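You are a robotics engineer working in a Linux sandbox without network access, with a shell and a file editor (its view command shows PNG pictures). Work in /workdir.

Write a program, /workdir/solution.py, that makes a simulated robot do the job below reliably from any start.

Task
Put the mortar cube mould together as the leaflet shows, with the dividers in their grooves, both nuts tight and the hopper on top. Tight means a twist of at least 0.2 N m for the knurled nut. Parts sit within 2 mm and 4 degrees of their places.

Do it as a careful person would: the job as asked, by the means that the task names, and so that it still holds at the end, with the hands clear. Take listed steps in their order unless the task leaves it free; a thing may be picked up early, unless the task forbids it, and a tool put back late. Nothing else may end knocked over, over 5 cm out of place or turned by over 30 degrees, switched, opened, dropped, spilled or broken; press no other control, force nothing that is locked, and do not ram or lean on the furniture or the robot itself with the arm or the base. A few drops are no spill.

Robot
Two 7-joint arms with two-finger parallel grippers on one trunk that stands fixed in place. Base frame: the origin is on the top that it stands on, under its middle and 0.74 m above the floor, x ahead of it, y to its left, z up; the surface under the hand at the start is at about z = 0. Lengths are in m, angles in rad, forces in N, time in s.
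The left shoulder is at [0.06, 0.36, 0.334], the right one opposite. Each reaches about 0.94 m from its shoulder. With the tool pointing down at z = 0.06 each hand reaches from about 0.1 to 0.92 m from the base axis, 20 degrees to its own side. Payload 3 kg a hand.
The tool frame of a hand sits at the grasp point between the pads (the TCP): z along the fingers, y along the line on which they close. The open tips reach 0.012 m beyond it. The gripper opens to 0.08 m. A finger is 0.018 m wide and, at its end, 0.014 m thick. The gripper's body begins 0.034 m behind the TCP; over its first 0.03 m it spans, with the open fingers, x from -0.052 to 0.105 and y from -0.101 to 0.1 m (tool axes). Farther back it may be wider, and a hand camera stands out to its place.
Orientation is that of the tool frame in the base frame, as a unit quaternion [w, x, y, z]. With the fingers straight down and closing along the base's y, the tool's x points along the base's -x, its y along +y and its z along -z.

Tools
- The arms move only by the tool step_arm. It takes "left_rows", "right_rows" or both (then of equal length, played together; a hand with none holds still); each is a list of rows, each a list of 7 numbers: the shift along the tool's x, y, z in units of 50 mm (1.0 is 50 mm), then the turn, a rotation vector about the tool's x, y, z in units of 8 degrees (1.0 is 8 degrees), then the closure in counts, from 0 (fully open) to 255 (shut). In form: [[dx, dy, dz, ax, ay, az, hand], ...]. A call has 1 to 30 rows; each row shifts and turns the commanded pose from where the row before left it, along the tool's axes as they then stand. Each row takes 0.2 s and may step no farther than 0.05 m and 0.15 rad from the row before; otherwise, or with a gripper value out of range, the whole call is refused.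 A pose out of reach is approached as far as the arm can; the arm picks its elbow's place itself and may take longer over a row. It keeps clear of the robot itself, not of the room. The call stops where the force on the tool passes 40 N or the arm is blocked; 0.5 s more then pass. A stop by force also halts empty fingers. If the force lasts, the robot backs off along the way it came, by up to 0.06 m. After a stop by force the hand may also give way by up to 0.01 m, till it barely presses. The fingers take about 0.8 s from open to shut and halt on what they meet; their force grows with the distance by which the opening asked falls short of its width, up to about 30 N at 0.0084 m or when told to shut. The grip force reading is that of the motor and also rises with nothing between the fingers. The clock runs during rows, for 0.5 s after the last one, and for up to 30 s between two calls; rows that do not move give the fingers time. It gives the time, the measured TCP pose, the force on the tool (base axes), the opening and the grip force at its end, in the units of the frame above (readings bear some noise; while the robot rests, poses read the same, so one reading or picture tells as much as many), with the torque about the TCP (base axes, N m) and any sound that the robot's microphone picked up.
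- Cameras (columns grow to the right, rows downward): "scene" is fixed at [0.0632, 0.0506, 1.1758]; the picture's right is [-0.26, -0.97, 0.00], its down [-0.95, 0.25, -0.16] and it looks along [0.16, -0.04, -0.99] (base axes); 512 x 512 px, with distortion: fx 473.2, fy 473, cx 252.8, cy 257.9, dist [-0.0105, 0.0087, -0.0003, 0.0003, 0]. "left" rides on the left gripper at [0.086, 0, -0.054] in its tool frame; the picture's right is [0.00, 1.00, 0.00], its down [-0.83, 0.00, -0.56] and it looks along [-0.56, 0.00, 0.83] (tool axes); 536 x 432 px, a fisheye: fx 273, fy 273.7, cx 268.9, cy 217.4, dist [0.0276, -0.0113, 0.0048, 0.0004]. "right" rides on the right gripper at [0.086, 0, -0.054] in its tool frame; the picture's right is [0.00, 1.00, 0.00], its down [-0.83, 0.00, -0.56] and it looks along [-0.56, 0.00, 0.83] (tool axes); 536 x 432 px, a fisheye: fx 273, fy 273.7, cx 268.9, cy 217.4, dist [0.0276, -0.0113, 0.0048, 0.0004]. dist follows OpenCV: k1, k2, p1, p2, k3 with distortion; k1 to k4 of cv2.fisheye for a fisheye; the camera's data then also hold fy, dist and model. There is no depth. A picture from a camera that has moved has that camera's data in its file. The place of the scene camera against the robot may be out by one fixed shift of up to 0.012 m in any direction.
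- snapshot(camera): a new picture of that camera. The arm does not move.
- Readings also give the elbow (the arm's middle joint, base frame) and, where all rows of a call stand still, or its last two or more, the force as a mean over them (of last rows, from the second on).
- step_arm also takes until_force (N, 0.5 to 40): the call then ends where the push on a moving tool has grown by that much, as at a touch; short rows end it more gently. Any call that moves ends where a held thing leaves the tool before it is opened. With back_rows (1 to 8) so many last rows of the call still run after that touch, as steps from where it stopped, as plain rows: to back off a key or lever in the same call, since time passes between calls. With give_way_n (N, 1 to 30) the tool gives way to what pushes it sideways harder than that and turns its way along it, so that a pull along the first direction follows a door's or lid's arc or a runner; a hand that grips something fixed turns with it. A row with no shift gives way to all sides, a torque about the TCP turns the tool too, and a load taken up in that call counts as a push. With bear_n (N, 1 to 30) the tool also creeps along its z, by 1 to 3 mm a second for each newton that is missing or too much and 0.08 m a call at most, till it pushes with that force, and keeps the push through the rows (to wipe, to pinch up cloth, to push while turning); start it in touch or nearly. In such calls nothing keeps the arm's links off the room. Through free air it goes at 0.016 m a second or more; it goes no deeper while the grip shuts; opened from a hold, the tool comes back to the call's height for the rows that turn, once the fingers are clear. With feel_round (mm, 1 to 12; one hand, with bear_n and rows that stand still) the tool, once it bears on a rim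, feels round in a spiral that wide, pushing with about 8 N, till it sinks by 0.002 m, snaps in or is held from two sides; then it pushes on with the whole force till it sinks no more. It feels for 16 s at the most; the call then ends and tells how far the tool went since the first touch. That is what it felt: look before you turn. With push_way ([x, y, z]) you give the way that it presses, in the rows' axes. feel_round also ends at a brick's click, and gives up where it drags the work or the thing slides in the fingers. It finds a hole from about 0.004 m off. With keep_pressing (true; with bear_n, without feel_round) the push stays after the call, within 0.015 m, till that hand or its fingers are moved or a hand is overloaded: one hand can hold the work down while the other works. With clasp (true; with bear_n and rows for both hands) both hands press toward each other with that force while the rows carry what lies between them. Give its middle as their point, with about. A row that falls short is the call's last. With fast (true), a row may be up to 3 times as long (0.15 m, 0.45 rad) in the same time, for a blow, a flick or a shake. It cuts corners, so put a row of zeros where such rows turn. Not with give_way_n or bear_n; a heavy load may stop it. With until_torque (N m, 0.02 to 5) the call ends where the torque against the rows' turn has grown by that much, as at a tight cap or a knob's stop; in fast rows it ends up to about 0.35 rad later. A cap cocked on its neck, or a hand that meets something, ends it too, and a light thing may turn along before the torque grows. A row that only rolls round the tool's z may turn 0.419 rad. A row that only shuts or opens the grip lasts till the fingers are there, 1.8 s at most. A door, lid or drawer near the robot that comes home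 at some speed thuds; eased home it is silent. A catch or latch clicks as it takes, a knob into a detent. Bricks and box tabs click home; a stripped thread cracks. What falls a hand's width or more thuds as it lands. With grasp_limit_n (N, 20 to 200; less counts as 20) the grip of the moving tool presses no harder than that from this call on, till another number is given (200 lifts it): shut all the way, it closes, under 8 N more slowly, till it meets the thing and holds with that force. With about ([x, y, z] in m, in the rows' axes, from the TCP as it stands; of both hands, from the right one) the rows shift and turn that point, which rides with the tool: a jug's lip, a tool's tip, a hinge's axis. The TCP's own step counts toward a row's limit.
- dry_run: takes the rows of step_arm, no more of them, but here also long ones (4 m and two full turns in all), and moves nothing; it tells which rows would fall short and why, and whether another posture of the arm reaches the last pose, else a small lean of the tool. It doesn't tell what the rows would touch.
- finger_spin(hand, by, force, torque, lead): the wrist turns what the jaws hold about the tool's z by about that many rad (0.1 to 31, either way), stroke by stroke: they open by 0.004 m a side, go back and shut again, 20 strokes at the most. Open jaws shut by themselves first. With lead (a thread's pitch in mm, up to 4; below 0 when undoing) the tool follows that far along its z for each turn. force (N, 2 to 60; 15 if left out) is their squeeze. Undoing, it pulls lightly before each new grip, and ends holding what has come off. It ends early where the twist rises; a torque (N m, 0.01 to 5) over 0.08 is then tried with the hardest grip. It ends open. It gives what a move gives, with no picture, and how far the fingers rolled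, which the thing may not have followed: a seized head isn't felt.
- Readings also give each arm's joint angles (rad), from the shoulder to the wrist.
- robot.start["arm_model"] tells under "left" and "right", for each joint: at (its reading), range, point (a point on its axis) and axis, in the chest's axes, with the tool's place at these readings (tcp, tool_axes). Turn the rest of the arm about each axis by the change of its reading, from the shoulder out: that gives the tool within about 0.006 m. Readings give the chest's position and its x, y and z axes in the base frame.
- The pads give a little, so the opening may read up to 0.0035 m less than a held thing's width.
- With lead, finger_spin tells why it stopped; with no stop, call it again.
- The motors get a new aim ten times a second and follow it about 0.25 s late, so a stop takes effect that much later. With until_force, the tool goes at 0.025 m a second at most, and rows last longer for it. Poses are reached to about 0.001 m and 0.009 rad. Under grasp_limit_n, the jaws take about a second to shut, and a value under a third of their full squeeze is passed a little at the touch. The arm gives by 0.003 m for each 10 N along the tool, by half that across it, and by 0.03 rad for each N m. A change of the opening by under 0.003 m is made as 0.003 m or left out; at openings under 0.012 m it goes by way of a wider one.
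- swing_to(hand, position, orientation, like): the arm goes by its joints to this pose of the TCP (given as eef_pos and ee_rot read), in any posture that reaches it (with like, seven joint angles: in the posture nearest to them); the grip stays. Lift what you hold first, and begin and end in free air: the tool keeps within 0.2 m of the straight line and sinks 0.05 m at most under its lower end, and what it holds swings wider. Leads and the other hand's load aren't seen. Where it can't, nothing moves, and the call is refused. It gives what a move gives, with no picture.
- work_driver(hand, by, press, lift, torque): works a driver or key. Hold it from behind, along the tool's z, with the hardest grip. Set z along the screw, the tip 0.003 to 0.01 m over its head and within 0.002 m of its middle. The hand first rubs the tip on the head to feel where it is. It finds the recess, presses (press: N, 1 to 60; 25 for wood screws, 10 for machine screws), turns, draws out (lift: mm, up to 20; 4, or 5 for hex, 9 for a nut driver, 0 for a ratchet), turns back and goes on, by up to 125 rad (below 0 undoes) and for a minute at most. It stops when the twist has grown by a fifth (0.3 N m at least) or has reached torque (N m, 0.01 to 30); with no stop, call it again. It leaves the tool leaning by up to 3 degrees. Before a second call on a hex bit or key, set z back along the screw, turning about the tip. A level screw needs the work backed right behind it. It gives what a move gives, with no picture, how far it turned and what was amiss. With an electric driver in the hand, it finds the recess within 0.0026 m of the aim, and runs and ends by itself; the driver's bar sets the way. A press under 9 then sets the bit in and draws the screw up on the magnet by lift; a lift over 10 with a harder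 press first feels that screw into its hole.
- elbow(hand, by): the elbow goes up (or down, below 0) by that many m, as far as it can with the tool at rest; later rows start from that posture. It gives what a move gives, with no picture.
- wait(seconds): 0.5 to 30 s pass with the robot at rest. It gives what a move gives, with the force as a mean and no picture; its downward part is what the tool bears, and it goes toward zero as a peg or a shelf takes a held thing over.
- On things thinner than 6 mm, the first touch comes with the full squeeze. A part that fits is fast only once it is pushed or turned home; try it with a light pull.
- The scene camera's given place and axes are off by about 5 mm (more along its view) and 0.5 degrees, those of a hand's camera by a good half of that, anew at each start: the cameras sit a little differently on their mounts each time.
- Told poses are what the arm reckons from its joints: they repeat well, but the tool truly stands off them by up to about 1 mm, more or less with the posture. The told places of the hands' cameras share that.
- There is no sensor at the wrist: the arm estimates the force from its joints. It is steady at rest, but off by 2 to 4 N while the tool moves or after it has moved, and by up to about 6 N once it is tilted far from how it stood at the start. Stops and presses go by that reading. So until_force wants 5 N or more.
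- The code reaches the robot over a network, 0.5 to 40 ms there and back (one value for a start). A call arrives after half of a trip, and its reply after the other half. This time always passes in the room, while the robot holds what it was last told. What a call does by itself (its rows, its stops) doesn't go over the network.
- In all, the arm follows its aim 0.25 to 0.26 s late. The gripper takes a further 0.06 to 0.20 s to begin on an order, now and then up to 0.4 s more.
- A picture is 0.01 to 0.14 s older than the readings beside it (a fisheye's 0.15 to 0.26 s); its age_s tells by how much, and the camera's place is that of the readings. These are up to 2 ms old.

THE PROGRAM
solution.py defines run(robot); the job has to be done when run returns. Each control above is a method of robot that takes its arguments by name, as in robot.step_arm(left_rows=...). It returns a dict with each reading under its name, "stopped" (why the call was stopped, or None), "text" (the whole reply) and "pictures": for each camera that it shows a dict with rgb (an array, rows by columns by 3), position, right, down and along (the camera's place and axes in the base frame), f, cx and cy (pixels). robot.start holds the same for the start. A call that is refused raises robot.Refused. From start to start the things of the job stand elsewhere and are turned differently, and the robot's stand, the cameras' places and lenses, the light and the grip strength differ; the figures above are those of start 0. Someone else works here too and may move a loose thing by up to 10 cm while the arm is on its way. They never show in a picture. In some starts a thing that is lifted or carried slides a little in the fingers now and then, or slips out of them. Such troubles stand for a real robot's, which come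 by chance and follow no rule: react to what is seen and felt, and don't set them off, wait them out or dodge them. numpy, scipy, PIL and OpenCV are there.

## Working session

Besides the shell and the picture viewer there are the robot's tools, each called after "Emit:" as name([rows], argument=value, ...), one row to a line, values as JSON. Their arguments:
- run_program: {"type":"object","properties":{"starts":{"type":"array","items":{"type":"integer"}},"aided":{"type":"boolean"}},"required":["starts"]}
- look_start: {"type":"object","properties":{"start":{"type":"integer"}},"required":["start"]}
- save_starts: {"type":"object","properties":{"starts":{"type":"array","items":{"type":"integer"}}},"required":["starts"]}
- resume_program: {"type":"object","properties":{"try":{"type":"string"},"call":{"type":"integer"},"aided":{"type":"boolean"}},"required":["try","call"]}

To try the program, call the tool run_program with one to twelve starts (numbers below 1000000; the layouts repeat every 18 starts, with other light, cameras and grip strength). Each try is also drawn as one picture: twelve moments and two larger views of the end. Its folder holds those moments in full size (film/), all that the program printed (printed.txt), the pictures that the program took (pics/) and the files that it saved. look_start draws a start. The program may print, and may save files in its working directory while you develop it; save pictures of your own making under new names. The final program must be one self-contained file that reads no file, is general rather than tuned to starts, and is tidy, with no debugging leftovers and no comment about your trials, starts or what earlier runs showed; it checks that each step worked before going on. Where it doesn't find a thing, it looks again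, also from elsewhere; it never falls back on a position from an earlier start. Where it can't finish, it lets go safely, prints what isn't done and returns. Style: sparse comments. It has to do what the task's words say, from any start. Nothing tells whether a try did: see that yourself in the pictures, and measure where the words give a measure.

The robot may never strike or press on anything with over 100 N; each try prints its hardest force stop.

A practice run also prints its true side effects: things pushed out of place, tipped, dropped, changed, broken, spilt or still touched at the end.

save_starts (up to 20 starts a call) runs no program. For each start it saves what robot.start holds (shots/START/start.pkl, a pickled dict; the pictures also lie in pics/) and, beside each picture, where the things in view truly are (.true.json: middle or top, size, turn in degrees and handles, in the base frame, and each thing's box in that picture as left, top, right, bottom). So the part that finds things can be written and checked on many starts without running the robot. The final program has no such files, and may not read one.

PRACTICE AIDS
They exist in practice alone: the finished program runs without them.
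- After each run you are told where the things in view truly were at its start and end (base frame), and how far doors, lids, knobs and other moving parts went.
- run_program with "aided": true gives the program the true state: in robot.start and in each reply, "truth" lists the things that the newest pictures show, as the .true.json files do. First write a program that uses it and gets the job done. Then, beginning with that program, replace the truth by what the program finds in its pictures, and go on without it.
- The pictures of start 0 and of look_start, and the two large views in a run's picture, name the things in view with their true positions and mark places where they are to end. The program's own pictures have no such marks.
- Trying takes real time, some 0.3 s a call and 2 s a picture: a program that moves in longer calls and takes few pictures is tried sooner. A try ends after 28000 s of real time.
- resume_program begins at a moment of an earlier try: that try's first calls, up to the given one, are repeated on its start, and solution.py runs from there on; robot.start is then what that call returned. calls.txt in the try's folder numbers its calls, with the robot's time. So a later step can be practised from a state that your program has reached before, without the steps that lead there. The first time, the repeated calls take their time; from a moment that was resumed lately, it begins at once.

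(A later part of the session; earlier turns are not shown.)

```bash
cd /workdir && cat src/d_arm.py src/e_robot.py
```

```text
# ---------------------------------------------------------------- arm kinematics and clearance

UPPER_ARM = np.array([0.0825, 0, 0.316])
FOREARM = np.array([-0.0825, 0, 0.384])
WRIST = np.array([-0.088, 0, 0.207])
# Balls round the links of the right arm, stretched upright: link, place from its joint, radius.
LINK_BALLS = np.array([
    (0, 0.003, 0.006, -0.283, 0.078), (0, -0.085, 0, -0.275, 0.075), (0, 0.005, 0.005, -0.22, 0.073),
    (1, 0, 0, -0.17, 0.058), (1, 0, 0, -0.12, 0.058), (1, 0, -0.03, -0.06, 0.056), (1, -0.008, -0.075, -0.006, 0.06),
    (2, 0, 0, 0, 0.06), (2, -0.006, 0.07, 0.008, 0.059), (2, 0, 0.03, 0.06, 0.058), (2, 0, 0, 0.12, 0.058),
    (3, 0, 0, 0.18, 0.058), (3, 0.01, 0.01, 0.24, 0.058), (3, 0.08, 0.055, 0.316, 0.057),
    (4, 0, -0.055, 0, 0.057), (4, 0, 0, 0, 0.057), (4, -0.07, -0.01, 0.07, 0.06),
    (5, 0, 0, -0.24, 0.058), (5, 0, 0.04, -0.18, 0.052), (5, 0, 0.08, -0.13, 0.04), (5, 0, 0.086, -0.07, 0.038),
    (5, 0, 0.072, 0, 0.058),
    (6, 0, 0, 0, 0.052), (6, -0.088, -0.003, -0.035, 0.048), (6, -0.088, 0, 0.02, 0.048), (6, -0.088, 0, 0.07, 0.048),
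    (7, 0, -0.07, -0.06, 0.042), (7, 0, 0, -0.065, 0.052), (7, 0, 0.07, -0.06, 0.042), (7, 0.085, 0, -0.055, 0.03),
    (7, 0, -0.06, -0.12, 0.03), (7, 0, -0.04, -0.01, 0.025), (7, 0, 0.04, -0.01, 0.025)])
LINK = LINK_BALLS[:, 0].astype(int)


def turns(axis, a):
    c, s = np.cos(a), np.sin(a)
    R = np.zeros(np.shape(a) + (3, 3))
    i, j = (axis + 1) % 3, (axis + 2) % 3
    R[..., axis, axis], R[..., i, i], R[..., j, j], R[..., j, i], R[..., i, j] = 1, c, c, s, -s
    return R


class Chain:
    """Kinematics of one arm; the left one is the mirror image of the right."""

    def __init__(self, model, chest):
        self.shoulder = np.array(model["point"][0]) + chest
        self.mirror = np.array([1, -1 if self.shoulder[1] > 0 else 1, 1])
        self.low, self.high = np.array(model["range"]).T

    def links(self, q):
        """Origins (n, 8, 3) and axes (n, 8, 3, 3) of the pedestal and the links; the last is the tool."""
        q = np.atleast_2d(q)
        R = [np.broadcast_to(np.eye(3), (len(q), 3, 3))]
        for k in range(7):
            R.append(R[-1] @ turns(1 if k % 2 else 2, q[:, k]))
        elbow = R[3] @ UPPER_ARM
        wrist = elbow + R[4] @ FOREARM
        origins = np.stack([0 * elbow] * 4 + [elbow, wrist, wrist, wrist + R[6] @ WRIST], 1)
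        return origins * self.mirror + self.shoulder, np.stack(R, 1) * np.outer(self.mirror, self.mirror)

    def tools(self, q):
        p, R = self.links(q)
        T = np.tile(np.eye(4), (len(p), 1, 1))
        T[:, :3, 3], T[:, :3, :3] = p[:, 7], R[:, 7]
        return T

    def balls(self, q):
        p, R = self.links(q)
        centres = p[:, LINK] + np.einsum("nkij,kj->nki", R[:, LINK], LINK_BALLS[:, 1:4] * self.mirror)
        return np.concatenate([centres, np.broadcast_to(LINK_BALLS[:, 4:], centres.shape[:2] + (1,))], 2)

    def slack(self, q):
        return np.minimum(q - self.low, self.high - q)

    def postures(self, T):
        """Postures that reach a tool pose, spread over the arm's freedom."""
        q7 = np.tile(np.arange(self.low[6], self.high[6], 0.03), 2)
        R6 = (T[:3, :3] * np.outer(self.mirror, self.mirror)) @ turns(2, -q7)
        wrist = (T[:3, 3] - self.shoulder) * self.mirror - R6 @ WRIST
        a, b = np.linalg.norm(UPPER_ARM), np.linalg.norm(FOREARM)
        with np.errstate(invalid="ignore"):
            q4 = (np.arccos(((wrist ** 2).sum(1) - a * a - b * b) / (2 * a * b))
                  + np.arcsin(UPPER_ARM[0] / a) - np.arcsin(FOREARM[0] / b))
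            v4 = turns(1, -q4) @ UPPER_ARM + FOREARM
            v6 = np.einsum("nji,nj->ni", R6, wrist)
            q5 = np.arcsin(-v6[:, 1] / v4[:, 0])
        q5[len(q5) // 2:] = wrap(np.pi - q5[len(q5) // 2:])
        q6 = wrap(np.arctan2(v4[:, 0] * np.cos(q5), v4[:, 2]) - np.arctan2(v6[:, 0], v6[:, 2]) - 1.3) + 1.3
        R3 = R6 @ turns(1, -q6) @ turns(2, -q5) @ turns(1, -q4)
        q1, q3 = np.arctan2(R3[:, 1, 2], R3[:, 0, 2]), np.arctan2(R3[:, 2, 1], -R3[:, 2, 0])
        q2 = np.arccos(np.clip(R3[:, 2, 2], -1, 1))
        q = np.r_[np.c_[q1, q2, q3, q4, q5, q6, q7], np.c_[wrap(q1 + np.pi), -q2, wrap(q3 + np.pi), q4, q5, q6, q7]]
        return q[(self.slack(q) > 0.02).all(1)]

    def follow(self, q, T, pull=None):
        """Takes postures to a nearby tool pose by the least motion; also tells which of them arrive."""
        q = np.array(q, float, ndmin=2)
        for step in range(14):
            p, R = self.links(q)
            axes = np.stack([R[:, k + 1, :, 1 if k % 2 else 2] * (1 if k % 2 else self.mirror[1]) for k in range(7)], 1)
            pivots = np.concatenate([p[:, 1:7], p[:, 7:]], 1)
            J = np.concatenate([np.cross(axes, p[:, 7:] - pivots), 0.3 * axes], 2).transpose(0, 2, 1)
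            turn = Rotation.from_matrix(T[:3, :3] @ R[:, 7].transpose(0, 2, 1)).as_rotvec()
            miss = np.c_[T[:3, 3] - p[:, 7], 0.3 * turn]
            size = np.linalg.norm(miss, axis=1)
            if size.max() < 2e-4 and (pull is None or step > 6):
                break
            miss *= np.minimum(1, 0.04 / (size + 1e-9))[:, None]
            drift = 0 * q if pull is None or step > 6 else np.clip(0.5 * (pull - q), -0.25, 0.25)
            miss -= np.einsum("nij,nj->ni", J, drift)
            gain = np.linalg.solve(J @ J.transpose(0, 2, 1) + 1e-5 * np.eye(6), miss[..., None])
            q = np.clip(q + drift + (J.transpose(0, 2, 1) @ gain)[..., 0], self.low, self.high)
        return q, size < 5e-4


class Obstacles:
    """Turned boxes, each with the room that has to be left round it."""

    def __init__(self):
        self.centres, self.axes = np.zeros((0, 3)), np.zeros((0, 3, 3))
        self.halves, self.margins = np.zeros((0, 3)), np.zeros(0)

    def add(self, boxes, T, margin):
        self.centres = np.r_[self.centres, apply(T, boxes.mean(1))]
        self.axes = np.r_[self.axes, np.tile(T[:3, :3], (len(boxes), 1, 1))]
        self.halves = np.r_[self.halves, (boxes[:, 1] - boxes[:, 0]) / 2]
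        self.margins = np.r_[self.margins, np.full(len(boxes), margin)]

    def to_balls(self, balls):
        """The gap left by each row of balls."""
        local = np.einsum("nkmi,mij->nkmj", balls[:, :, None, :3] - self.centres, self.axes, optimize=True)
        gap = np.linalg.norm(np.maximum(np.abs(local) - self.halves, 0), axis=3)
        return (gap - balls[:, :, 3:] - self.margins).min((1, 2), initial=1.0)

    def to_boxes(self, boxes, poses):
        """The gap left by the boxes at each of the poses, by separating axes."""
        R = poses[:, :3, :3]
        mid, half = boxes.mean(1), (boxes[:, 1] - boxes[:, 0]) / 2
        offset = self.centres - (np.einsum("nij,kj->nki", R, mid) + poses[:, None, :3, 3])[:, :, None]
        span = (np.einsum("nij,kj->nki", np.abs(R), half)[:, :, None]
                + np.einsum("mij,mj->mi", np.abs(self.axes), self.halves))
        n, k, m = np.nonzero((np.abs(offset) - span).max(3) < 0.05)
        t = np.einsum("pi,pij->pj", offset[n, k, m], R[n])
        B = np.einsum("pia,pij->paj", self.axes[m], R[n])
        A = np.broadcast_to(np.eye(3), B.shape)
        L = np.concatenate([A, B, np.cross(A[:, :, None], B[:, None]).reshape(-1, 9, 3)], 1)
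        size = np.linalg.norm(L, axis=2)
        gap = (np.abs(np.einsum("pli,pi->pl", L, t)) - np.einsum("pli,pi->pl", np.abs(L), half[k])
               - np.einsum("pla,pa->pl", np.abs(np.einsum("pli,pai->pla", L, B)), self.halves[m]))
        gap = np.where(size > 1e-3, gap / np.maximum(size, 1e-3), -1).max(1, initial=-1) - self.margins[m]
        least = np.full(len(poses), 0.04)
        np.minimum.at(least, n, gap)
        return least


def ball_gaps(a, b):
    return (np.linalg.norm(a[:, :, None, :3] - b[:, None, :, :3], axis=3) - a[:, :, None, 3] - b[:, None, :, 3]).min((1, 2))


def boxes_to_balls(boxes, poses, balls):
    local = np.einsum("nki,nij->nkj", balls[..., :3] - poses[:, None, :3, 3], poses[:, :3, :3])[:, :, None]
    gap = np.linalg.norm(np.maximum(np.maximum(boxes[:, 0] - local, local - boxes[:, 1]), 0), axis=3)
    return (gap - balls[..., 3:]).min((1, 2))


# ---------------------------------------------------------------- moving an arm

PARK = np.array([-0.6, -0.6, 0, 1.9, 0, 1.84, -0.6])
READY = np.array([0.4, -0.3, 0, 2.3, 0, 1.15, -0.8])
JOINT_WEIGHTS = np.array([1, 1.5, 1, 1.2, 0.6, 0.6, 0.3])
SELF_MARGIN, SWING_MARGIN = 0.023, 0.018
OPEN = 0.08
ROW_UNITS = np.array([0.05] * 3 + [8 * DEG] * 3)


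class Trouble(Exception):
    """A step did not work out."""


class Blocked(Trouble):
    """An arm cannot go where it was to go."""


class Lost(Trouble):
    """A thing was looked for everywhere in vain."""


class Slid(Trouble):
    """A held thing no longer lies in the fingers as it was planned."""


class Missing(Trouble):
    """A thing is not where it was."""

    def __init__(self, thing, why="is not where it was"):
        super().__init__(f"the {thing.kind} {why}")
        thing.lost = True


class Room:
    """What one arm has to keep clear of."""

    def __init__(self, arm, things, floor=0.0, other_q=None):
        self.arm, self.floor = arm, floor
        other = arm.other
        self.other = other.chain.balls(other.q if other_q is None else other_q)
        self.tall, self.all = Obstacles(), Obstacles()
        leaflet = next((t for t in things if t.kind == "leaflet"), None)
        used = np.array([t.xy for t in things if not t.hand] + [arm.pose[:2, 3]])
        borders = [(side * np.pi / 2, max(0.76, (side * used[:, 1]).max() + 0.2)) for side in (1, -1)]
        if leaflet:
            borders.append((yaw_of(leaflet.pose), leaflet.xy @ leaflet.pose[:2, 0] + 0.2))
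        else:
            borders += [(a, max(0.68, (used @ (np.cos(a), np.sin(a))).max() + 0.15)) for a in (0.27, -0.27)]
        for group in (self.tall, self.all):
            group.add(MAST, np.eye(4), 0.004)
            for yaw, distance in borders:
                group.add(ROOM_WALL, flat(0, 0, 0, yaw) @ frame((distance, 0, 0)), 0.0)
            if leaflet:
                group.add(LEAFLET_SHEET, leaflet.pose @ pitched(-SHEET_LEAN), 0.007)
                group.add(LEAFLET_STAND, leaflet.pose, 0.007)
        for one in (arm, other):
            self.all.add(PEDESTAL, flat(*one.chain.shoulder[:2]), 0.003)
        for thing in things:
            if thing.kind != "leaflet" and not thing.hand:
                self.all.add(thing.shape.bounds(), thing.pose, 0.0015)
                if apply(thing.pose, thing.shape.points)[:, 2].max() > 0.1:
                    self.tall.add(thing.shape.extent(), thing.pose, 0.01)

    def hand_gap(self, tools, opening):
        boxes = hand_boxes(opening)
        low = lowest(boxes, tools) - self.floor
        return np.minimum(self.all.to_boxes(boxes, tools), low + 0.03 * (low > 0))

    def load_gap(self, tools, load):
        kind, grip = load
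        return self.all.to_boxes(SHAPES[kind].bounds(), tools @ grip)

    def arm_gap(self, q, load=None):
        chain = self.arm.chain
        balls, tools = chain.balls(q), chain.tools(q)
        trunk = np.concatenate([balls[:, LINK <= 3], np.repeat(self.other, len(balls), 0)], 1)
        links = balls[:, (LINK >= 3) & (LINK <= 6)]
        height = (links[..., 2] - links[..., 3]).min(1) - self.floor
        gaps = [self.tall.to_balls(links), height - 0.02,
                ball_gaps(balls[:, (LINK >= 2) & (LINK <= 6)], self.other) - SELF_MARGIN,
                ball_gaps(links[:, -6:], balls[:, LINK <= 2]) - SELF_MARGIN,
                boxes_to_balls(HAND, tools, trunk) - SELF_MARGIN]
        if height.min() < 0.11:
            gaps[0][height < 0.11] = self.all.to_balls(links[height < 0.11]) - 0.004
        if load:
            gaps.append(boxes_to_balls(SHAPES[load[0]].bounds(), tools @ load[1], trunk))
        return np.min(gaps, 0)

    def swing_gap(self, q, opening, load):
        """The least gap of postures on the way: the hand points downward and stays over all that could be moved."""
        tools = self.arm.chain.tools(q)
        gaps = [self.arm_gap(q, load), self.hand_gap(tools, opening), 0.1 * (-0.2 - tools[:, 2, 2]),
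                tools[:, 2, 3] - 0.08, 0.5 * self.arm.chain.slack(q).min(1)]
        if load:
            gaps += [self.load_gap(tools, load), lowest(SHAPES[load[0]].bounds(), tools @ load[1]) - 0.05]
        return np.min(gaps, 0)

    def strain(self, q, load=None):
        """How awkward postures are; infinite where they are not allowed."""
        slack, gap = self.arm.chain.slack(q), self.arm_gap(q, load)
        cost = (8 * (np.maximum(0.3 - slack, 0) ** 2).sum(1) + 0.12 * q[:, 2] ** 2 + 0.25 * q[:, 4] ** 2
                + 3 * np.maximum(1.0 - q[:, 3], 0) ** 2 + 60 * np.maximum(0.018 - gap, 0))
        return np.where((slack.min(1) > 0.03) & (gap > 0), cost, np.inf)

    def posture(self, path, load=None, near=None):
        """The best posture at the last of the tool poses from which straight moves pass all: (cost, posture)."""
        chain = self.arm.chain
        q = chain.postures(path[0])
        if not len(q):
            return np.inf, None
        cost = self.strain(q, load)
        order = np.argsort(cost)[:np.isfinite(cost).sum()]
        order = np.r_[order[:12:2], order[12::max(1, len(order) // 14)]]
        q, cost = q[order], cost[order]
        for A, B in zip(path, path[1:]):
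            d, a = apart(A, B)
            n = int(max(d / 0.035, a / 0.15)) + 1
            for k in range(n):
                if len(q):
                    q, ok = chain.follow(q, between(A, B, (k + 1) / n))
                    cost = np.where(ok, np.maximum(cost, self.strain(q, load)), np.inf)
                    q, cost = q[np.isfinite(cost)], cost[np.isfinite(cost)]
        if not len(q):
            return np.inf, None
        total = cost + (0 if near is None else 0.1 * np.abs(q - near).max(1))
        return cost[np.argmin(total)], q[np.argmin(total)]


class Route:
    """A way by the joints between two postures, grown as two trees; the room left tapers off toward the ends."""

    def __init__(self, room, ends, opening, load):
        self.room, self.chain, self.opening, self.load = room, room.arm.chain, opening, load
        self.ends = np.array(ends)
        self.spots = self.chain.tools(self.ends)[:, :3, 3]
        self.leeway = np.minimum(room.swing_gap(self.ends, opening, load), 0.004) - 0.003

    def farthest(self, a, b):
        q = np.linspace(a, b, int(np.abs(b - a).max() / 0.04) + 2)
        away = (np.linalg.norm(self.chain.tools(q)[:, None, :3, 3] - self.spots, axis=2)
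                + 0.03 * np.abs(q[:, None] - self.ends).max(2))
        need = np.minimum(SWING_MARGIN, (self.leeway + 0.1 * away).min(1))
        for k in range(0, len(q), 20):
            tight = np.flatnonzero(self.room.swing_gap(q[k:k + 20], self.opening, self.load) < need[k:k + 20])
            if len(tight):
                return q[max(k + tight[0] - 2, 0)]
        return b

    def joins(self, a, b):
        return self.farthest(a, b) is b

    def climb(self, q):
        way, T = [q], self.chain.tools(q)[0]
        for z in np.arange(T[2, 3] + 0.06, 0.33, 0.06):
            higher, ok = self.chain.follow(way[-1], frame((*T[:2, 3], z), T[:3, :3]))
            if not (ok[0] and self.joins(way[-1], higher[0])):
                break
            way.append(higher[0])
        return way

    def grow(self, tree, target):
        """A tree is a list of ways from its root; returns the way that now leads nearest to the target."""
        way = tree[np.argmin(np.linalg.norm((np.array([w[-1] for w in tree]) - target) * JOINT_WEIGHTS, axis=1))]
        end = self.farthest(way[-1], target)
        if end is not target and np.abs(end - way[-1]).max() < 0.05:
            return way
        tree += [way + [(way[-1] + end) / 2], way + [end]]
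        return tree[-1]

    def shortened(self, way):
        short, i = [way[0]], 0
        while i < len(way) - 1:
            i = next(j for j in range(len(way) - 1, i, -1) if j == i + 1 or self.joins(way[i], way[j]))
            short.append(way[i])
        return short

    def find(self, seed=0):
        a, b = self.ends
        if self.joins(a, b):
            return [b]
        climbs = self.climb(a), self.climb(b)
        trees = [[way[:k + 1] for k in range(len(way))] for way in climbs]
        random = np.random.default_rng(seed)
        for k in range(900):
            ends = climbs[0][-1], climbs[1][-1]
            centre = (ends[k % 2], a + random.random() * (b - a), (*READY[:6], (a[6] + b[6]) / 2))[k % 3]
            target = np.clip(centre + random.normal(size=7) * random.random() * 0.8, self.chain.low, self.chain.high)
            first = self.grow(trees[k % 2], target if k else ends[1])
            second = self.grow(trees[1 - k % 2], first[-1])
            if second[-1] is first[-1]:
                way = self.shortened((first + second[-2::-1])[::-1 if k % 2 else 1])
                halves = [q for u, v in zip(way, way[1:]) for q in np.linspace(u, v, 4)[:-1]] + [b]
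                better = self.shortened(halves[::-1])[::-1]
                return (better if len(better) <= len(way) else way)[1:]
        return None


class Arm:
    """One arm with its gripper and camera."""

    def __init__(self, robot, readings, hand):
        self.robot, self.readings, self.hand = robot, readings, hand
        self.chain = Chain(robot.start["arm_model"][hand], np.array(robot.start["chest position"]))
        self.other = None
        self.trim, self.bench = np.eye(4), np.full(3, 110.0)
        self.aim = self.pose
        self.closure = self.counts(self.opening)
        self.held = None
        self.way_out, self.mishaps = [], []

    @property
    def pose(self):
        w, x, y, z = self.readings[self.hand + "_ee_rot"]
        return frame(self.readings[self.hand + "_eef_pos"], Rotation.from_quat([x, y, z, w]).as_matrix())

    @property
    def q(self):
        return np.array(self.readings[self.hand + "_joint angles"])

    @property
    def opening(self):
        return self.readings[self.hand + "_gripper_width"]

    @property
    def torque(self):
        return np.array(self.readings[self.hand + "_torque"])

    @property
    def load(self):
        return self.held and (self.held.kind, self.held.pose)

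    def misgiving(self, tool):
        """A cost for tool poses like those at which something went wrong."""
        return 4.0 * sum(d < 0.012 and a < 0.12 for d, a in (apart(tool, T) for T in self.mishaps))

    @staticmethod
    def counts(opening):
        return int(np.clip(round(255 * (1 - opening / OPEN)), 0, 255))

    def call(self, name, **arguments):
        try:
            reply = getattr(self.robot, name)(**arguments)
        except self.robot.Refused as refusal:
            raise Blocked(f"the {self.hand} arm refused: {refusal}") from None
        if "t" in reply:
            self.readings.update(reply)
            for arm in (self, self.other):
                if arm.held and (arm.opening < 1.2 * MM or arm is self and "left the tool" in str(reply["stopped"])):
                    arm.aim = arm.pose
                    raise Missing(arm.release(arm.pose @ arm.held.pose, astray=True), "slipped out of the fingers")
        return reply

    def hold(self, thing, grip):
        thing.pose, thing.hand, self.held = grip, self, thing

    def release(self, pose, astray=False):
        thing, self.held = self.held, None
        thing.pose, thing.hand, thing.astray = pose, None, astray
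        return thing

    def rows(self, targets, step):
        """Rows of three decimals, each of which makes up for the rounding of those before it."""
        rows, now = [], self.aim
        for start, target in zip((self.aim, *targets), targets):
            d, a = apart(start, target)
            only_roll = np.abs(six(inv(start) @ target)[:5] * (1, 1, 0.1, 1, 1)).max() < 1e-4
            n = int(max(d / step, a / (0.39 if only_roll else 0.14))) + 1
            for k in range(n):
                row = np.round(six(inv(now) @ between(start, target, (k + 1) / n)) / ROW_UNITS, 3)
                rows.append([*row.tolist(), self.closure])
                now = now @ nudge(row * ROW_UNITS)
        return rows

    def move(self, *targets, step=0.03, **options):
        """Goes straight through the tool poses; returns why it did not arrive, or None."""
        rows = self.rows(targets, step)
        for k in range(0, len(rows), 30):
            stopped = self.call("step_arm", **{self.hand + "_rows": rows[k:k + 30]}, **options)["stopped"]
            if stopped:
                self.aim = self.pose
                return stopped
        d, a = apart(self.pose, targets[-1])
        arrived = d < 0.005 and a < 0.04
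        self.aim = targets[-1] if arrived else self.pose
        return None if arrived else "it fell short"

    def approach(self, *targets):
        """Goes gently through poses at which nothing should be touched."""
        stopped = self.move(*targets, until_force=10)
        if not stopped and apart(self.pose, self.aim)[0] > 1.5 * MM:
            self.aim = frame(self.pose[:3, 3], self.aim[:3, :3])
            stopped = self.move(targets[-1], until_force=10)
        if stopped:
            raise Trouble(f"the {self.hand} hand did not get through: {stopped}")

    def back_out(self):
        way = [T for T in self.way_out if T[2, 3] > self.pose[2, 3] - 0.003]
        self.way_out = []
        if way:
            self.move(frame((*self.aim[:2, 3], way[0][2, 3]), self.aim[:3, :3]), *way[1:])

    def grip(self, opening):
        if self.counts(opening) != self.closure:
            self.closure = self.counts(opening)
            self.call("step_arm", **{self.hand + "_rows": [[0, 0, 0, 0, 0, 0, self.closure]]})

    def swing(self, q, piece=1.3):
        """Goes by the joints, in pieces that keep the tool close to the path that was checked.

        A piece that is refused is cut up, and a short one is felt along in rows."""
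        start = self.q
        n = int(np.abs((q - start) * (1, 1, 1, 1, 1, 1, 0.2)).max() / piece) + 1
        for like in np.linspace(start, q, n + 1)[1:]:
            T = self.chain.tools(like)[0]
            x, y, z, w = Rotation.from_matrix(T[:3, :3]).as_quat().tolist()
            try:
                stopped = self.call("swing_to", hand=self.hand, position=T[:3, 3].tolist(), orientation=[w, x, y, z],
                                    like=like.tolist())["stopped"]
                self.aim = self.pose if stopped else T
            except Blocked:
                if piece > 0.3:
                    stopped = self.swing(like, 0.3)
                elif np.abs(self.q - like)[:4].max() < 0.6:
                    stopped = self.move(T, until_force=12)
                else:
                    raise
            if stopped:
                raise Trouble(f"the {self.hand} arm was stopped: {stopped}")

    def travel(self, q, room):
        if np.abs(q - self.q).max() < 0.02:
            return
        way = Route(room, (self.q, q), self.opening, self.load).find(len(self.mishaps))
        if way is None:
            raise Blocked(f"no free way for the {self.hand} arm")
        for posture in way:
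            self.swing(posture)

    def look(self):
        self.call("wait", seconds=0.5)
        picture = self.call("snapshot", camera=self.hand)["pictures"][self.hand]
        balls = np.r_[self.chain.balls(self.q)[0, LINK <= 4], self.other.chain.balls(self.other.q)[0]]
        balls[:, 3] += 0.006
        return View(picture, self, balls)
```

```bash
cd /workdir && grep -E '^##|REFUSED' runs/021_start46/log.txt | grep -v seated | cut -c1-190 | tail -n +29; echo; grep -n 'c469 plan shove' runs/021_start46/log.txt; awk '/c469 plan shove/{f=1} f{print; n++} n>60{exit}' runs/021_start46/log.txt | cut -c1-220
```

```text
## shoved None clamp bar [-84.6 186.9 0.0][0.0 0.0 21.5] [-5.7 220.6 0.8][-0.0 13.8 -177.6]
## c642 plan shove clamp bar left [-53.5 219.0 29.8][-150.0 -42.8 -62.1] [-80.7 -50.1 0.0] [-85.4 189.3 0.0][-0.0 -0.0 -158.3] cpu 24
!! REFUSED swing_to the left arm refused: it found no way there; nothing moved [0.93 -0.29 0.61 2.99 0.44 1.33 0.24]
!! REFUSED swing_to the left arm refused: it found no way there; nothing moved [0.93 -0.29 0.61 2.99 0.44 1.33 0.24]
## shoved Trouble('the left arm was stopped: it fell short') clamp bar [-85.4 189.3 0.0][-0.0 -0.0 -158.3] [-85.4 189.3 0.0][-0.0 -0.0 -158.3]
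## c673 TROUBLE Trouble('the left arm was stopped: it fell short')
## hunt clamp bar s147+4 [-7.7 217.4 1.2][1.3 2.5 -177.7] up [-0.01 -0.03 1.00] 0.76 cpu 4
## c709 plan shove clamp bar left [-55.5 215.6 29.9][-158.6 -45.8 -45.5] [-80.4 -50.6 0.0] [-87.1 185.6 0.0][-0.0 -0.0 -157.9] cpu 23
## hunt clamp bar s152+4 [-7.8 216.5 6.7][7.6 3.1 -177.8] up [-0.09 -0.03 1.00] 0.61 cpu 4
## shoved None clamp bar [-87.1 185.6 0.0][-0.0 -0.0 -157.9] [-7.8 216.5 6.7][7.6 3.1 -177.8]
## c758 plan shove clamp bar left [-55.5 214.9 29.9][-158.8 -45.4 -45.5] [-80.6 -50.2 0.0] [-87.4 185.1 0.0][-0.0 -0.0 -158.2] cpu 25
## hunt clamp bar s157+4 [-7.4 219.8 0.0][8.8 -0.2 2.2] up [0.01 0.15 0.99] 0.90 cpu 4
## shoved None clamp bar [-87.4 185.1 0.0][-0.0 -0.0 -158.2] [-7.4 219.8 0.0][8.8 -0.2 2.2]
## c805 plan shove clamp bar left [-55.1 218.0 29.9][-158.6 -45.8 -45.5] [-80.4 -50.6 0.0] [-86.8 188.0 0.0][0.0 0.0 22.1] cpu 23
!! REFUSED swing_to the left arm refused: it found no way there; nothing moved [-2.24 0.03 -1.47 2.87 -0.08 1.33 -0.32]
!! REFUSED swing_to the left arm refused: it found no way there; nothing moved [-1.95 0.49 -1.75 2.94 0.34 1.23 -0.56]
## shoved Trouble('the left arm was stopped: it fell short') clamp bar [-86.8 188.0 0.0][0.0 0.0 22.1] [-86.8 188.0 0.0][0.0 0.0 22.1]
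## c822 TROUBLE Trouble('the left arm was stopped: it fell short')
!! REFUSED swing_to the left arm refused: it found no way there; nothing moved [0.50 -1.12 0.11 2.18 0.49 1.96 0.72]
## hunt clamp bar s162+4 [-16.3 218.6 6.9][8.4 1.7 2.3] up [-0.03 0.15 0.99] 0.52 cpu 4
## c859 plan shove clamp bar left [-64.1 216.5 29.9][-41.6 142.9 11.9] [-80.2 -50.9 0.0] [-95.6 186.4 0.0][0.0 0.0 22.3] cpu 26
## shoved Missing('the clamp bar is not where it was') clamp bar [-95.6 186.4 0.0][0.0 0.0 22.3] [-16.3 218.6 6.9][8.4 1.7 2.3]
## c864 TROUBLE Missing('the clamp bar is not where it was')
## hunt clamp bar s167+3 [-7.4 218.4 -0.8][2.1 0.2 2.2] up [-0.00 0.04 1.00] 0.93 cpu 3
## c883 plan shove clamp bar right [40.4 220.2 29.9][-139.8 77.2 40.1] [34.6 -55.0 0.0] [29.1 191.1 0.0][0.0 0.0 -26.8] cpu 28
## hunt clamp bar s171+4 [8.9 203.2 0.0][0.2 -5.4 175.3] up [0.00 -0.06 1.00] 0.95 cpu 4
## shoved None clamp bar [29.1 191.1 0.0][0.0 0.0 -26.8] [8.9 203.2 0.0][0.2 -5.4 175.3]
## c912 plan shove clamp bar right [56.5 199.3 29.3][-37.6 -120.5 -19.6] [78.2 -54.0 0.0] [86.9 168.0 0.0][0.0 0.0 155.5] cpu 24
## hunt clamp bar s176+5 [10.1 201.1 0.0][0.0 0.0 -4.9] up [-0.00 0.00 1.00] 0.97 cpu 5
## hunt nut s176+5 [128.8 287.0 -0.3][0.0 -0.0 -0.0] up [0.00 0.00 1.00] 0.77 cpu 2
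## shoved None clamp bar [86.9 168.0 0.0][0.0 0.0 155.5] [10.1 201.1 0.0][0.0 0.0 -4.9]
## c943 plan shove clamp bar right [57.7 197.0 29.3][-37.9 -120.4 -19.7] [77.9 -54.4 0.0] [87.9 165.6 0.0][0.0 0.0 -24.8] cpu 16
## hunt clamp bar s182+5 [11.1 201.0 0.0][0.0 0.0 -5.1] up [-0.00 0.00 1.00] 0.94 cpu 4
## shoved None clamp bar [87.9 165.6 0.0][0.0 0.0 -24.8] [11.1 201.0 0.0][0.0 0.0 -5.1]
## c972 plan shove clamp bar right [58.7 196.7 29.3][-38.1 -120.3 -19.8] [77.7 -54.7 0.0] [88.8 165.2 0.0][0.0 0.0 -25.0] cpu 15
## hunt clamp bar s188+5 [11.4 200.7 0.0][0.0 -0.0 174.8] up [0.00 -0.00 1.00] 0.97 cpu 4
## shoved None clamp bar [88.8 165.2 0.0][0.0 0.0 -25.0] [11.4 200.7 0.0][0.0 -0.0 174.8]
## c1004 plan shove clamp bar right [59.0 196.4 29.3][-38.2 -120.3 -19.9] [77.6 -54.8 0.0] [89.0 164.8 0.0][0.0 0.0 154.9] cpu 14
## hunt clamp bar s194+5 [12.0 200.3 0.0][0.0 -0.0 174.7] up [0.00 -0.00 1.00] 0.96 cpu 4
## shoved None clamp bar [89.0 164.8 0.0][0.0 0.0 154.9] [12.0 200.3 0.0][0.0 -0.0 174.7]
## c1032 plan shove clamp bar right [59.6 195.9 29.3][-38.2 -120.3 -19.9] [77.6 -54.9 0.0] [89.6 164.3 0.0][0.0 0.0 154.9] cpu 15
## hunt clamp bar s200+5 [12.0 200.3 0.0][0.0 0.0 -5.3] up [-0.00 0.00 1.00] 0.95 cpu 4
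## shoved None clamp bar [89.6 164.3 0.0][0.0 0.0 154.9] [12.0 200.3 0.0][0.0 0.0 -5.3]
## c1060 plan shove clamp bar right [59.6 195.9 29.3][-38.3 -120.3 -19.9] [77.5 -54.9 0.0] [89.6 164.3 0.0][0.0 0.0 -25.2] cpu 16
## hunt clamp bar s206+5 [12.5 200.1 0.0][0.0 -0.0 174.6] up [0.00 -0.00 1.00] 0.97 cpu 5
## shoved None clamp bar [89.6 164.3 0.0][0.0 0.0 -25.2] [12.5 200.1 0.0][0.0 -0.0 174.6]
## c1088 plan shove clamp bar right [60.1 195.6 29.3][-38.4 -120.2 -20.0] [77.4 -55.1 0.0] [90.0 163.9 0.0][0.0 0.0 154.7] cpu 17
## hunt clamp bar s212+5 [13.0 199.8 0.0][0.0 0.0 -5.5] up [-0.00 0.00 1.00] 0.97 cpu 5
## shoved None clamp bar [90.0 163.9 0.0][0.0 0.0 154.7] [13.0 199.8 0.0][0.0 0.0 -5.5]
## c1116 plan shove clamp bar right [60.6 195.3 29.3][-38.4 -120.2 -20.0] [77.4 -55.1 0.0] [90.5 163.5 0.0][0.0 0.0 -25.3] cpu 16
## hunt clamp bar s218+5 [13.1 199.7 0.0][0.0 -0.0 174.4] up [0.00 -0.00 1.00] 0.93 cpu 5
## shoved None clamp bar [90.5 163.5 0.0][0.0 0.0 -25.3] [13.1 199.7 0.0][0.0 -0.0 174.4]
## c1144 plan shove clamp bar right [60.7 195.1 29.3][-38.5 -120.2 -20.1] [77.3 -55.2 0.0] [90.6 163.3 0.0][0.0 0.0 154.6] cpu 16
## hunt clamp bar s224+5 [13.4 199.8 0.0][0.0 -0.0 174.4] up [0.00 -0.00 1.00] 0.98 cpu 5
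## shoved None clamp bar [90.6 163.3 0.0][0.0 0.0 154.6] [13.4 199.8 0.0][0.0 -0.0 174.4]
## c1172 plan shove clamp bar right [60.9 195.1 29.3][-38.6 -120.2 -20.1] [77.2 -55.3 0.0] [90.8 163.3 0.0][0.0 0.0 154.5] cpu 16
## hunt clamp bar s230+5 [13.7 199.6 0.0][0.0 0.0 -5.6] up [-0.00 0.00 1.00] 0.95 cpu 5
## shoved None clamp bar [90.8 163.3 0.0][0.0 0.0 154.5] [13.7 199.6 0.0][0.0 0.0 -5.6]
## c1200 plan shove clamp bar right [61.2 194.9 29.3][-38.6 -120.2 -20.1] [77.2 -55.3 0.0] [91.1 163.1 0.0][0.0 0.0 -25.5] cpu 17
## hunt clamp bar s236+5 [14.0 199.5 0.0][0.0 -0.0 174.3] up [0.00 -0.00 1.00] 0.97 cpu 5
## shoved None clamp bar [91.1 163.1 0.0][0.0 0.0 -25.5] [14.0 199.5 0.0][0.0 -0.0 174.3]
## c1228 plan shove clamp bar right [61.6 194.7 29.3][-38.7 -120.2 -20.2] [77.1 -55.5 0.0] [91.4 162.8 0.0][0.0 0.0 154.4] cpu 16
## hunt clamp bar s242+5 [15.7 198.5 0.0][0.0 0.0 -5.9] up [-0.00 0.00 1.00] 0.96 cpu 4
## shoved None clamp bar [91.4 162.8 0.0][0.0 0.0 154.4] [15.7 198.5 0.0][0.0 0.0 -5.9]
## c1256 plan shove clamp bar right [63.3 193.6 29.3][-38.9 -120.1 -20.2] [77.0 -55.7 0.0] [93.0 161.7 0.0][0.0 0.0 -25.8] cpu 31
## hunt clamp bar s248+5 [16.4 197.9 0.0][0.0 -0.0 174.1] up [0.00 -0.00 1.00] 0.97 cpu 4
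## shoved None clamp bar [93.0 161.7 0.0][0.0 0.0 -25.8] [16.4 197.9 0.0][0.0 -0.0 174.1]
## c1284 plan shove clamp bar right [63.9 193.0 29.3][-39.0 -120.1 -20.3] [76.9 -55.8 0.0] [93.6 161.0 0.0][0.0 0.0 154.2] cpu 32
## hunt clamp bar s254+5 [16.9 197.8 0.0][0.0 -0.0 174.0] up [0.00 -0.00 1.00] 0.95 cpu 5
## shoved None clamp bar [93.6 161.0 0.0][0.0 0.0 154.2] [16.9 197.8 0.0][0.0 -0.0 174.0]
## c1313 plan shove clamp bar right [64.4 192.8 29.8][-42.1 -129.5 -17.5] [76.8 -55.9 0.0] [94.0 160.8 0.0][0.0 0.0 154.1] cpu 34
## hunt clamp bar s260+5 [18.1 197.0 0.0][0.0 0.0 -6.3] up [-0.00 0.00 1.00] 0.98 cpu 4
## shoved None clamp bar [94.0 160.8 0.0][0.0 0.0 154.1] [18.1 197.0 0.0][0.0 0.0 -6.3]
## c1342 plan clamp bar right 7.1 from [18 197] grasp [42 0] pitch 55 skew -25 to [400.0 320.0 0.0][-0.0 -0.0 -90.0] cpu 22
## c1370 plan clamp bar right 0.9 from [400 321] grasp [0 0] pitch 0 skew 0 seat [-98 0] cpu 1
!! REFUSED step_arm the clamp bar slipped out of the fingers []
## c1385 TROUBLE Missing('the clamp bar slipped out of the fingers')
## hunt clamp bar s276+5 [384.8 319.5 10.0][-67.9 -71.3 71.3] up [-0.00 -1.00 -0.00] 0.87 cpu 5
## c1414 plan clamp bar left 9.4 from [385 319] grasp [44 -6] pitch 0 skew 0 to [406.4 366.4 68.3][35.2 -84.9 35.2] cpu 2
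## c1427 TROUBLE Missing('the clamp bar was missed by the fingers')
## hunt clamp bar s284+5 [388.6 320.2 10.0][-67.9 -71.3 71.3] up [-0.00 -1.00 -0.00] 0.88 cpu 5
## c1445 plan clamp bar left 9.5 from [389 320] grasp [44 -6] pitch 0 skew 0 to [406.4 366.4 68.3][35.2 -84.9 35.2] cpu 2
## c1456 TROUBLE Missing('the clamp bar was missed by the fingers')
## hunt clamp bar s292+5 [392.3 320.5 10.0][-67.9 -71.4 71.4] up [-0.00 -1.00 -0.00] 0.90 cpu 5
## c1474 plan clamp bar left 9.6 from [392 320] grasp [0 -6] pitch -0 skew 0 to [406.4 326.4 68.3][35.2 -84.9 35.2] cpu 3
## c1485 TROUBLE Missing('the clamp bar was missed by the fingers')
## hunt clamp bar s300+5 [396.3 320.6 10.0][70.5 -67.3 -67.3] up [0.00 1.00 -0.00] 0.86 cpu 5
## c1504 plan clamp bar right 9.4 from [396 321] grasp [0 6] pitch 0 skew 0 to [400.0 289.0 68.3][69.3 -69.3 69.3] cpu 5
## c1524 end

706:## c469 plan shove clamp bar left [-50.3 218.7 29.8][-150.4 -42.2 -62.3] [-81.2 -49.4 0.0] [-82.4 189.3 0.0][0.0 0.0 21.2] cpu 19
## c469 plan shove clamp bar left [-50.3 218.7 29.8][-150.4 -42.2 -62.3] [-81.2 -49.4 0.0] [-82.4 189.3 0.0][0.0 0.0 21.2] cpu 19
c470 635s swing_to l n=0  p=[401.9 71.9 515.6] F=[0.0 -0.5 0.7] Tz=0.18 w=0.0408 J=[0.81 -0.56 -0.23 2.28 0.45 1.11 0.38] dq=0.03
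c471 637s swing_to l n=0  p=[21.0 215.3 345.5] F=[-2.4 1.9 -1.9] Tz=0.21 w=0.0408 J=[1.86 -1.09 -0.24 2.83 0.07 1.81 -0.24] dq=0.05
c472 638s swing_to l n=0  p=[3.0 237.0 316.0] F=[-2.7 0.1 -0.5] Tz=-0.03 w=0.0408 J=[2.09 -0.95 -0.06 2.85 -0.03 1.84 -0.14] dq=0.05
c473 639s swing_to l n=0  p=[-16.8 218.6 275.3] F=[-1.5 0.1 0.2] Tz=0.21 w=0.0408 J=[2.12 -0.74 0.04 2.86 -0.05 1.68 -0.15] dq=0.05
c474 641s swing_to l n=0  p=[-50.0 218.4 117.1] F=[-1.6 1.0 1.1] Tz=0.3 w=0.0408 J=[2.16 -0.11 0.22 2.90 -0.15 1.13 -0.10] dq=0.04
c475 642s wait l n=0 seconds=0.5 p=[-49.8 218.6 117.0] F=[-1.6 1.0 1.3] Tz=0.3 w=0.0408
snap s125 left
# confirm clamp bar  [-1.6 219.9 0.0][0.0 0.0 1.4] [0.67 622.50]
c477 643s step_arm l n=1  p=[-49.8 218.6 117.0] F=[-1.8 0.9 1.1] Tz=0.3 w=0.0
c478 645s step_arm l n=2 until_force=10 p=[-49.9 219.0 75.9] F=[-0.7 0.6 -0.3] Tz=0.22 w=0.0
c479 649s step_arm l n=16 until_force=7 p=[-50.2 218.6 33.2] F=[-1.4 1.9 1.2] Tz=0.07 w=0.0 | stopped in row 16 (left hand): touch
c480 655s step_arm l n=24  p=[-132.2 168.9 31.4] F=[-0.6 1.3 0.4] Tz=0.31 w=0.0
c481 656s step_arm l n=2  p=[-129.8 169.9 37.1] F=[-0.9 0.8 0.2] Tz=0.32 w=0.0
c482 657s step_arm l n=6  p=[-51.3 218.2 116.8] F=[-1.8 1.0 -0.5] Tz=0.01 w=0.0
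c483 658s step_arm l n=1  p=[-51.6 218.1 116.7] F=[-1.5 1.1 -0.8] Tz=0.01 w=0.04
c484 660s swing_to l n=0  p=[-123.2 189.2 197.7] F=[-1.8 1.6 -1.6] Tz=0.11 w=0.04 J=[2.34 -0.39 0.27 2.83 -0.22 1.20 -0.44] dq=0.01
c485 661s wait l n=0 seconds=0.5 p=[-123.3 189.1 197.8] F=[-1.6 1.6 -1.6] Tz=0.11 w=0.04
snap s126 left
c487 664s swing_to l n=0  p=[-170.9 189.2 179.8] F=[0.1 0.6 1.0] Tz=0.24 w=0.04 J=[1.51 -1.06 1.24 2.90 0.98 1.18 1.82] dq=0.03
c488 665s wait l n=0 seconds=0.5 p=[-170.9 189.3 179.8] F=[0.3 0.4 1.0] Tz=0.23 w=0.04
snap s127 left
c490 669s swing_to l n=0  p=[-153.3 175.4 411.9] F=[-1.0 1.4 -1.7] Tz=0.29 w=0.04 J=[1.46 -1.46 0.72 2.66 0.57 1.53 2.07] dq=0.26
c491 671s swing_to l n=0  p=[13.1 185.3 516.0] F=[-1.2 0.7 -0.6] Tz=0.01 w=0.04 J=[0.52 -1.55 0.22 2.52 0.62 2.04 0.87] dq=0.00
c492 674s swing_to l n=0  p=[328.8 544.2 616.7] F=[-0.4 0.2 0.6] Tz=0.21 w=0.04 J=[-0.56 -0.60 -0.02 1.90 -0.01 1.84 -0.59] dq=0.04
c493 689s swing_to l n=0  p=[256.4 348.0 317.9] F=[-2.1 0.3 -0.5] Tz=-0.03 w=0.04 J=[0.00 -0.59 -0.00 2.66 0.06 1.80 -0.50] dq=0.01
c494 691s swing_to l n=0  p=[31.2 209.1 168.5] F=[-0.9 1.1 0.0] Tz=0.11 w=0.04 J=[0.93 -0.53 0.65 2.99 0.47 1.41 0.32] dq=0.01
c495 692s swing_to l n=0  p=[-53.3 159.9 197.3] F=[-1.7 0.8 -1.0] Tz=-0.12 w=0.04 J=[0.91 -0.86 0.90 2.95 0.95 1.56 0.25] dq=0.00
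c496 693s wait l n=0 seconds=0.5 p=[-53.2 160.0 197.3] F=[-1.6 0.9 -0.9] Tz=-0.13 w=0.04
snap s128 left
c498 695s swing_to l n=0  p=[-63.5 157.8 261.7] F=[-1.0 0.5 0.0] Tz=0.14 w=0.04 J=[1.17 -1.16 0.61 3.00 0.91 1.58 0.08] dq=0.00
c499 696s swing_to l n=0  p=[44.3 142.0 309.5] F=[-1.3 0.5 -0.9] Tz=-0.01 w=0.04 J=[0.84 -1.25 0.55 2.90 0.61 1.63 0.15] dq=0.02
c500 698s swing_to l n=0  p=[268.5 194.6 483.8] F=[-1.3 1.5 -0.4] Tz=0.1 w=0.04 J=[0.14 -0.92 0.26 2.40 0.30 1.73 -0.21] dq=0.02
c501 700s swing_to l n=0  p=[329.3 544.9 616.6] F=[-0.4 1.2 0.5] Tz=-0.02 w=0.04 J=[-0.57 -0.60 -0.02 1.90 -0.01 1.84 -0.58] dq=0.03
c502 714s swing_to l n=0  p=[290.5 468.9 648.3] F=[-1.4 1.0 -0.8] Tz=0.26 w=0.04 J=[-0.48 -0.73 0.00 1.88 0.04 2.00 -0.76] dq=0.00
c503 716s swing_to l n=0  p=[139.9 167.1 527.3] F=[-0.1 -1.2 -0.3] Tz=0.07 w=0.04 J=[0.43 -1.06 0.18 2.36 0.45 1.99 0.44] dq=0.00
c504 719s swing_to l n=0  p=[-122.4 236.3 388.8] F=[-0.2 0.3 1.4] Tz=0.16 w=0.04 J=[1.31 -1.40 0.36 2.83 0.86 2.00 1.62] dq=0.02
c505 721s swing_to l n=0  p=[-170.6 189.6 179.4] F=[-0.6 0.6 0.1] Tz=0.22 w=0.04 J=[1.51 -1.06 1.24 2.90 0.98 1.19 1.83] dq=0.03
c506 722s wait l n=0 seconds=0.5 p=[-170.5 189.5 179.5] F=[-0.5 0.7 0.3] Tz=0.22 w=0.04
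snap s129 left
c508 725s swing_to l n=0  p=[-151.9 175.4 410.5] F=[-0.4 0.9 -0.2] Tz=0.09 w=0.04 J=[1.46 -1.46 0.73 2.66 0.57 1.54 2.06] dq=0.26
c509 727s swing_to l n=0  p=[13.9 186.1 515.9] F=[-1.5 1.0 -0.2] Tz=0.1 w=0.04 J=[0.52 -1.55 0.22 2.52 0.61 2.04 0.88] dq=0.00
c510 730s swing_to l n=0  p=[329.1 544.5 616.5] F=[-1.6 0.0 -0.8] Tz=-0.11 w=0.04 J=[-0.57 -0.60 -0.02 1.90 -0.01 1.84 -0.59] dq=0.03
## hunt clamp bar s126+4 [-2.9 219.3 0.0][0.0 0.0 -178.3] up [-0.00 -0.00 1.00] 0.95 cpu 4
## shoved None clamp bar [-82.4 189.3 0.0][0.0 0.0 21.2] [-2.9 219.3 0.0][0.0 0.0 -178.3]
## c510 plan shove clamp bar left [-50.7 217.9 29.8][-150.2 -42.6 -62.2] [-80.9 -49.9 0.0] [-82.6 188.3 0.0][-0.0 -0.0 -158.5] cpu 25
c511 764s swing_to l n=0  p=[126.9 404.3 757.1] F=[-1.1 0.5 -0.8] Tz=-0.09 w=0.04 J=[1.53 -0.95 0.07 1.50 -0.59 2.74 0.90] dq=2.16
c512 767s swing_to l n=0  p=[201.8 381.9 652.4] F=[-2.2 0.7 1.0] Tz=-0.07 w=0.04 J=[0.34 -0.83 -0.03 1.88 -0.29 2.41 0.16] dq=0.03
c513 769s swing_to l n=0  p=[180.9 537.8 493.4] F=[-1.0 -0.2 0.9] Tz=0.09 w=0.04 J=[-0.81 -0.72 -0.14 2.27 0.01 2.09 -0.54] dq=0.02
c514 772s swing_to l n=0  p=[-5.8 572.9 339.3] F=[0.8 1.2 -0.2] Tz=0.0 w=0.04 J=[-2.00 -0.60 -0.23 2.65 0.32 1.77 -1.26] dq=0.04
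c515 774s swing_to l n=0  p=[-155.3 536.7 159.2] F=[0.0 0.8 -0.5] Tz=0.1 w=0.04 J=[-1.51 0.14 -1.05 2.52 0.26 1.44 -0.59] dq=0.00
c516 776s swing_to l n=0  p=[-50.1 218.3 116.7] F=[-1.8 0.2 -0.5] Tz=0.26 w=0.04 J=[-2.06 0.55 -1.64 2.88 0.40 1.20 -0.56] dq=0.01
c517 777s wait l n=0 seconds=0.5 p=[-50.7 218.2 116.7] F=[-1.3 0.4 -0.4] Tz=0.3 w=0.04
snap s130 left
# confirm clamp bar  [-2.9 219.5 0.0][0.0 0.0 -178.5] [0.96 622.98]
c519 778s step_arm l n=1  p=[-50.7 218.2 116.7] F=[-1.3 0.2 -0.4] Tz=0.31 w=0.0
c520 780s step_arm l n=2 until_force=10 p=[-50.8 217.8 76.4] F=[-0.3 0.5 0.4] Tz=0.16 w=0.0
c521 784s step_arm l n=16 until_force=7 p=[-50.6 217.1 33.2] F=[0.4 0.4 -1.0] Tz=0.02 w=0.0 | stopped in row 16 (left hand): touch
c522 789s step_arm l n=24  p=[-133.2 167.5 30.9] F=[-0.4 1.8 -0.4] Tz=-0.09 w=0.0
c523 790s step_arm l n=2  p=[-130.0 168.8 37.3] F=[-0.4 0.7 -0.5] Tz=0.08 w=0.0
c524 792s step_arm l n=6  p=[-51.8 217.3 116.7] F=[-0.5 1.9 -0.5] Tz=0.04 w=0.0
```

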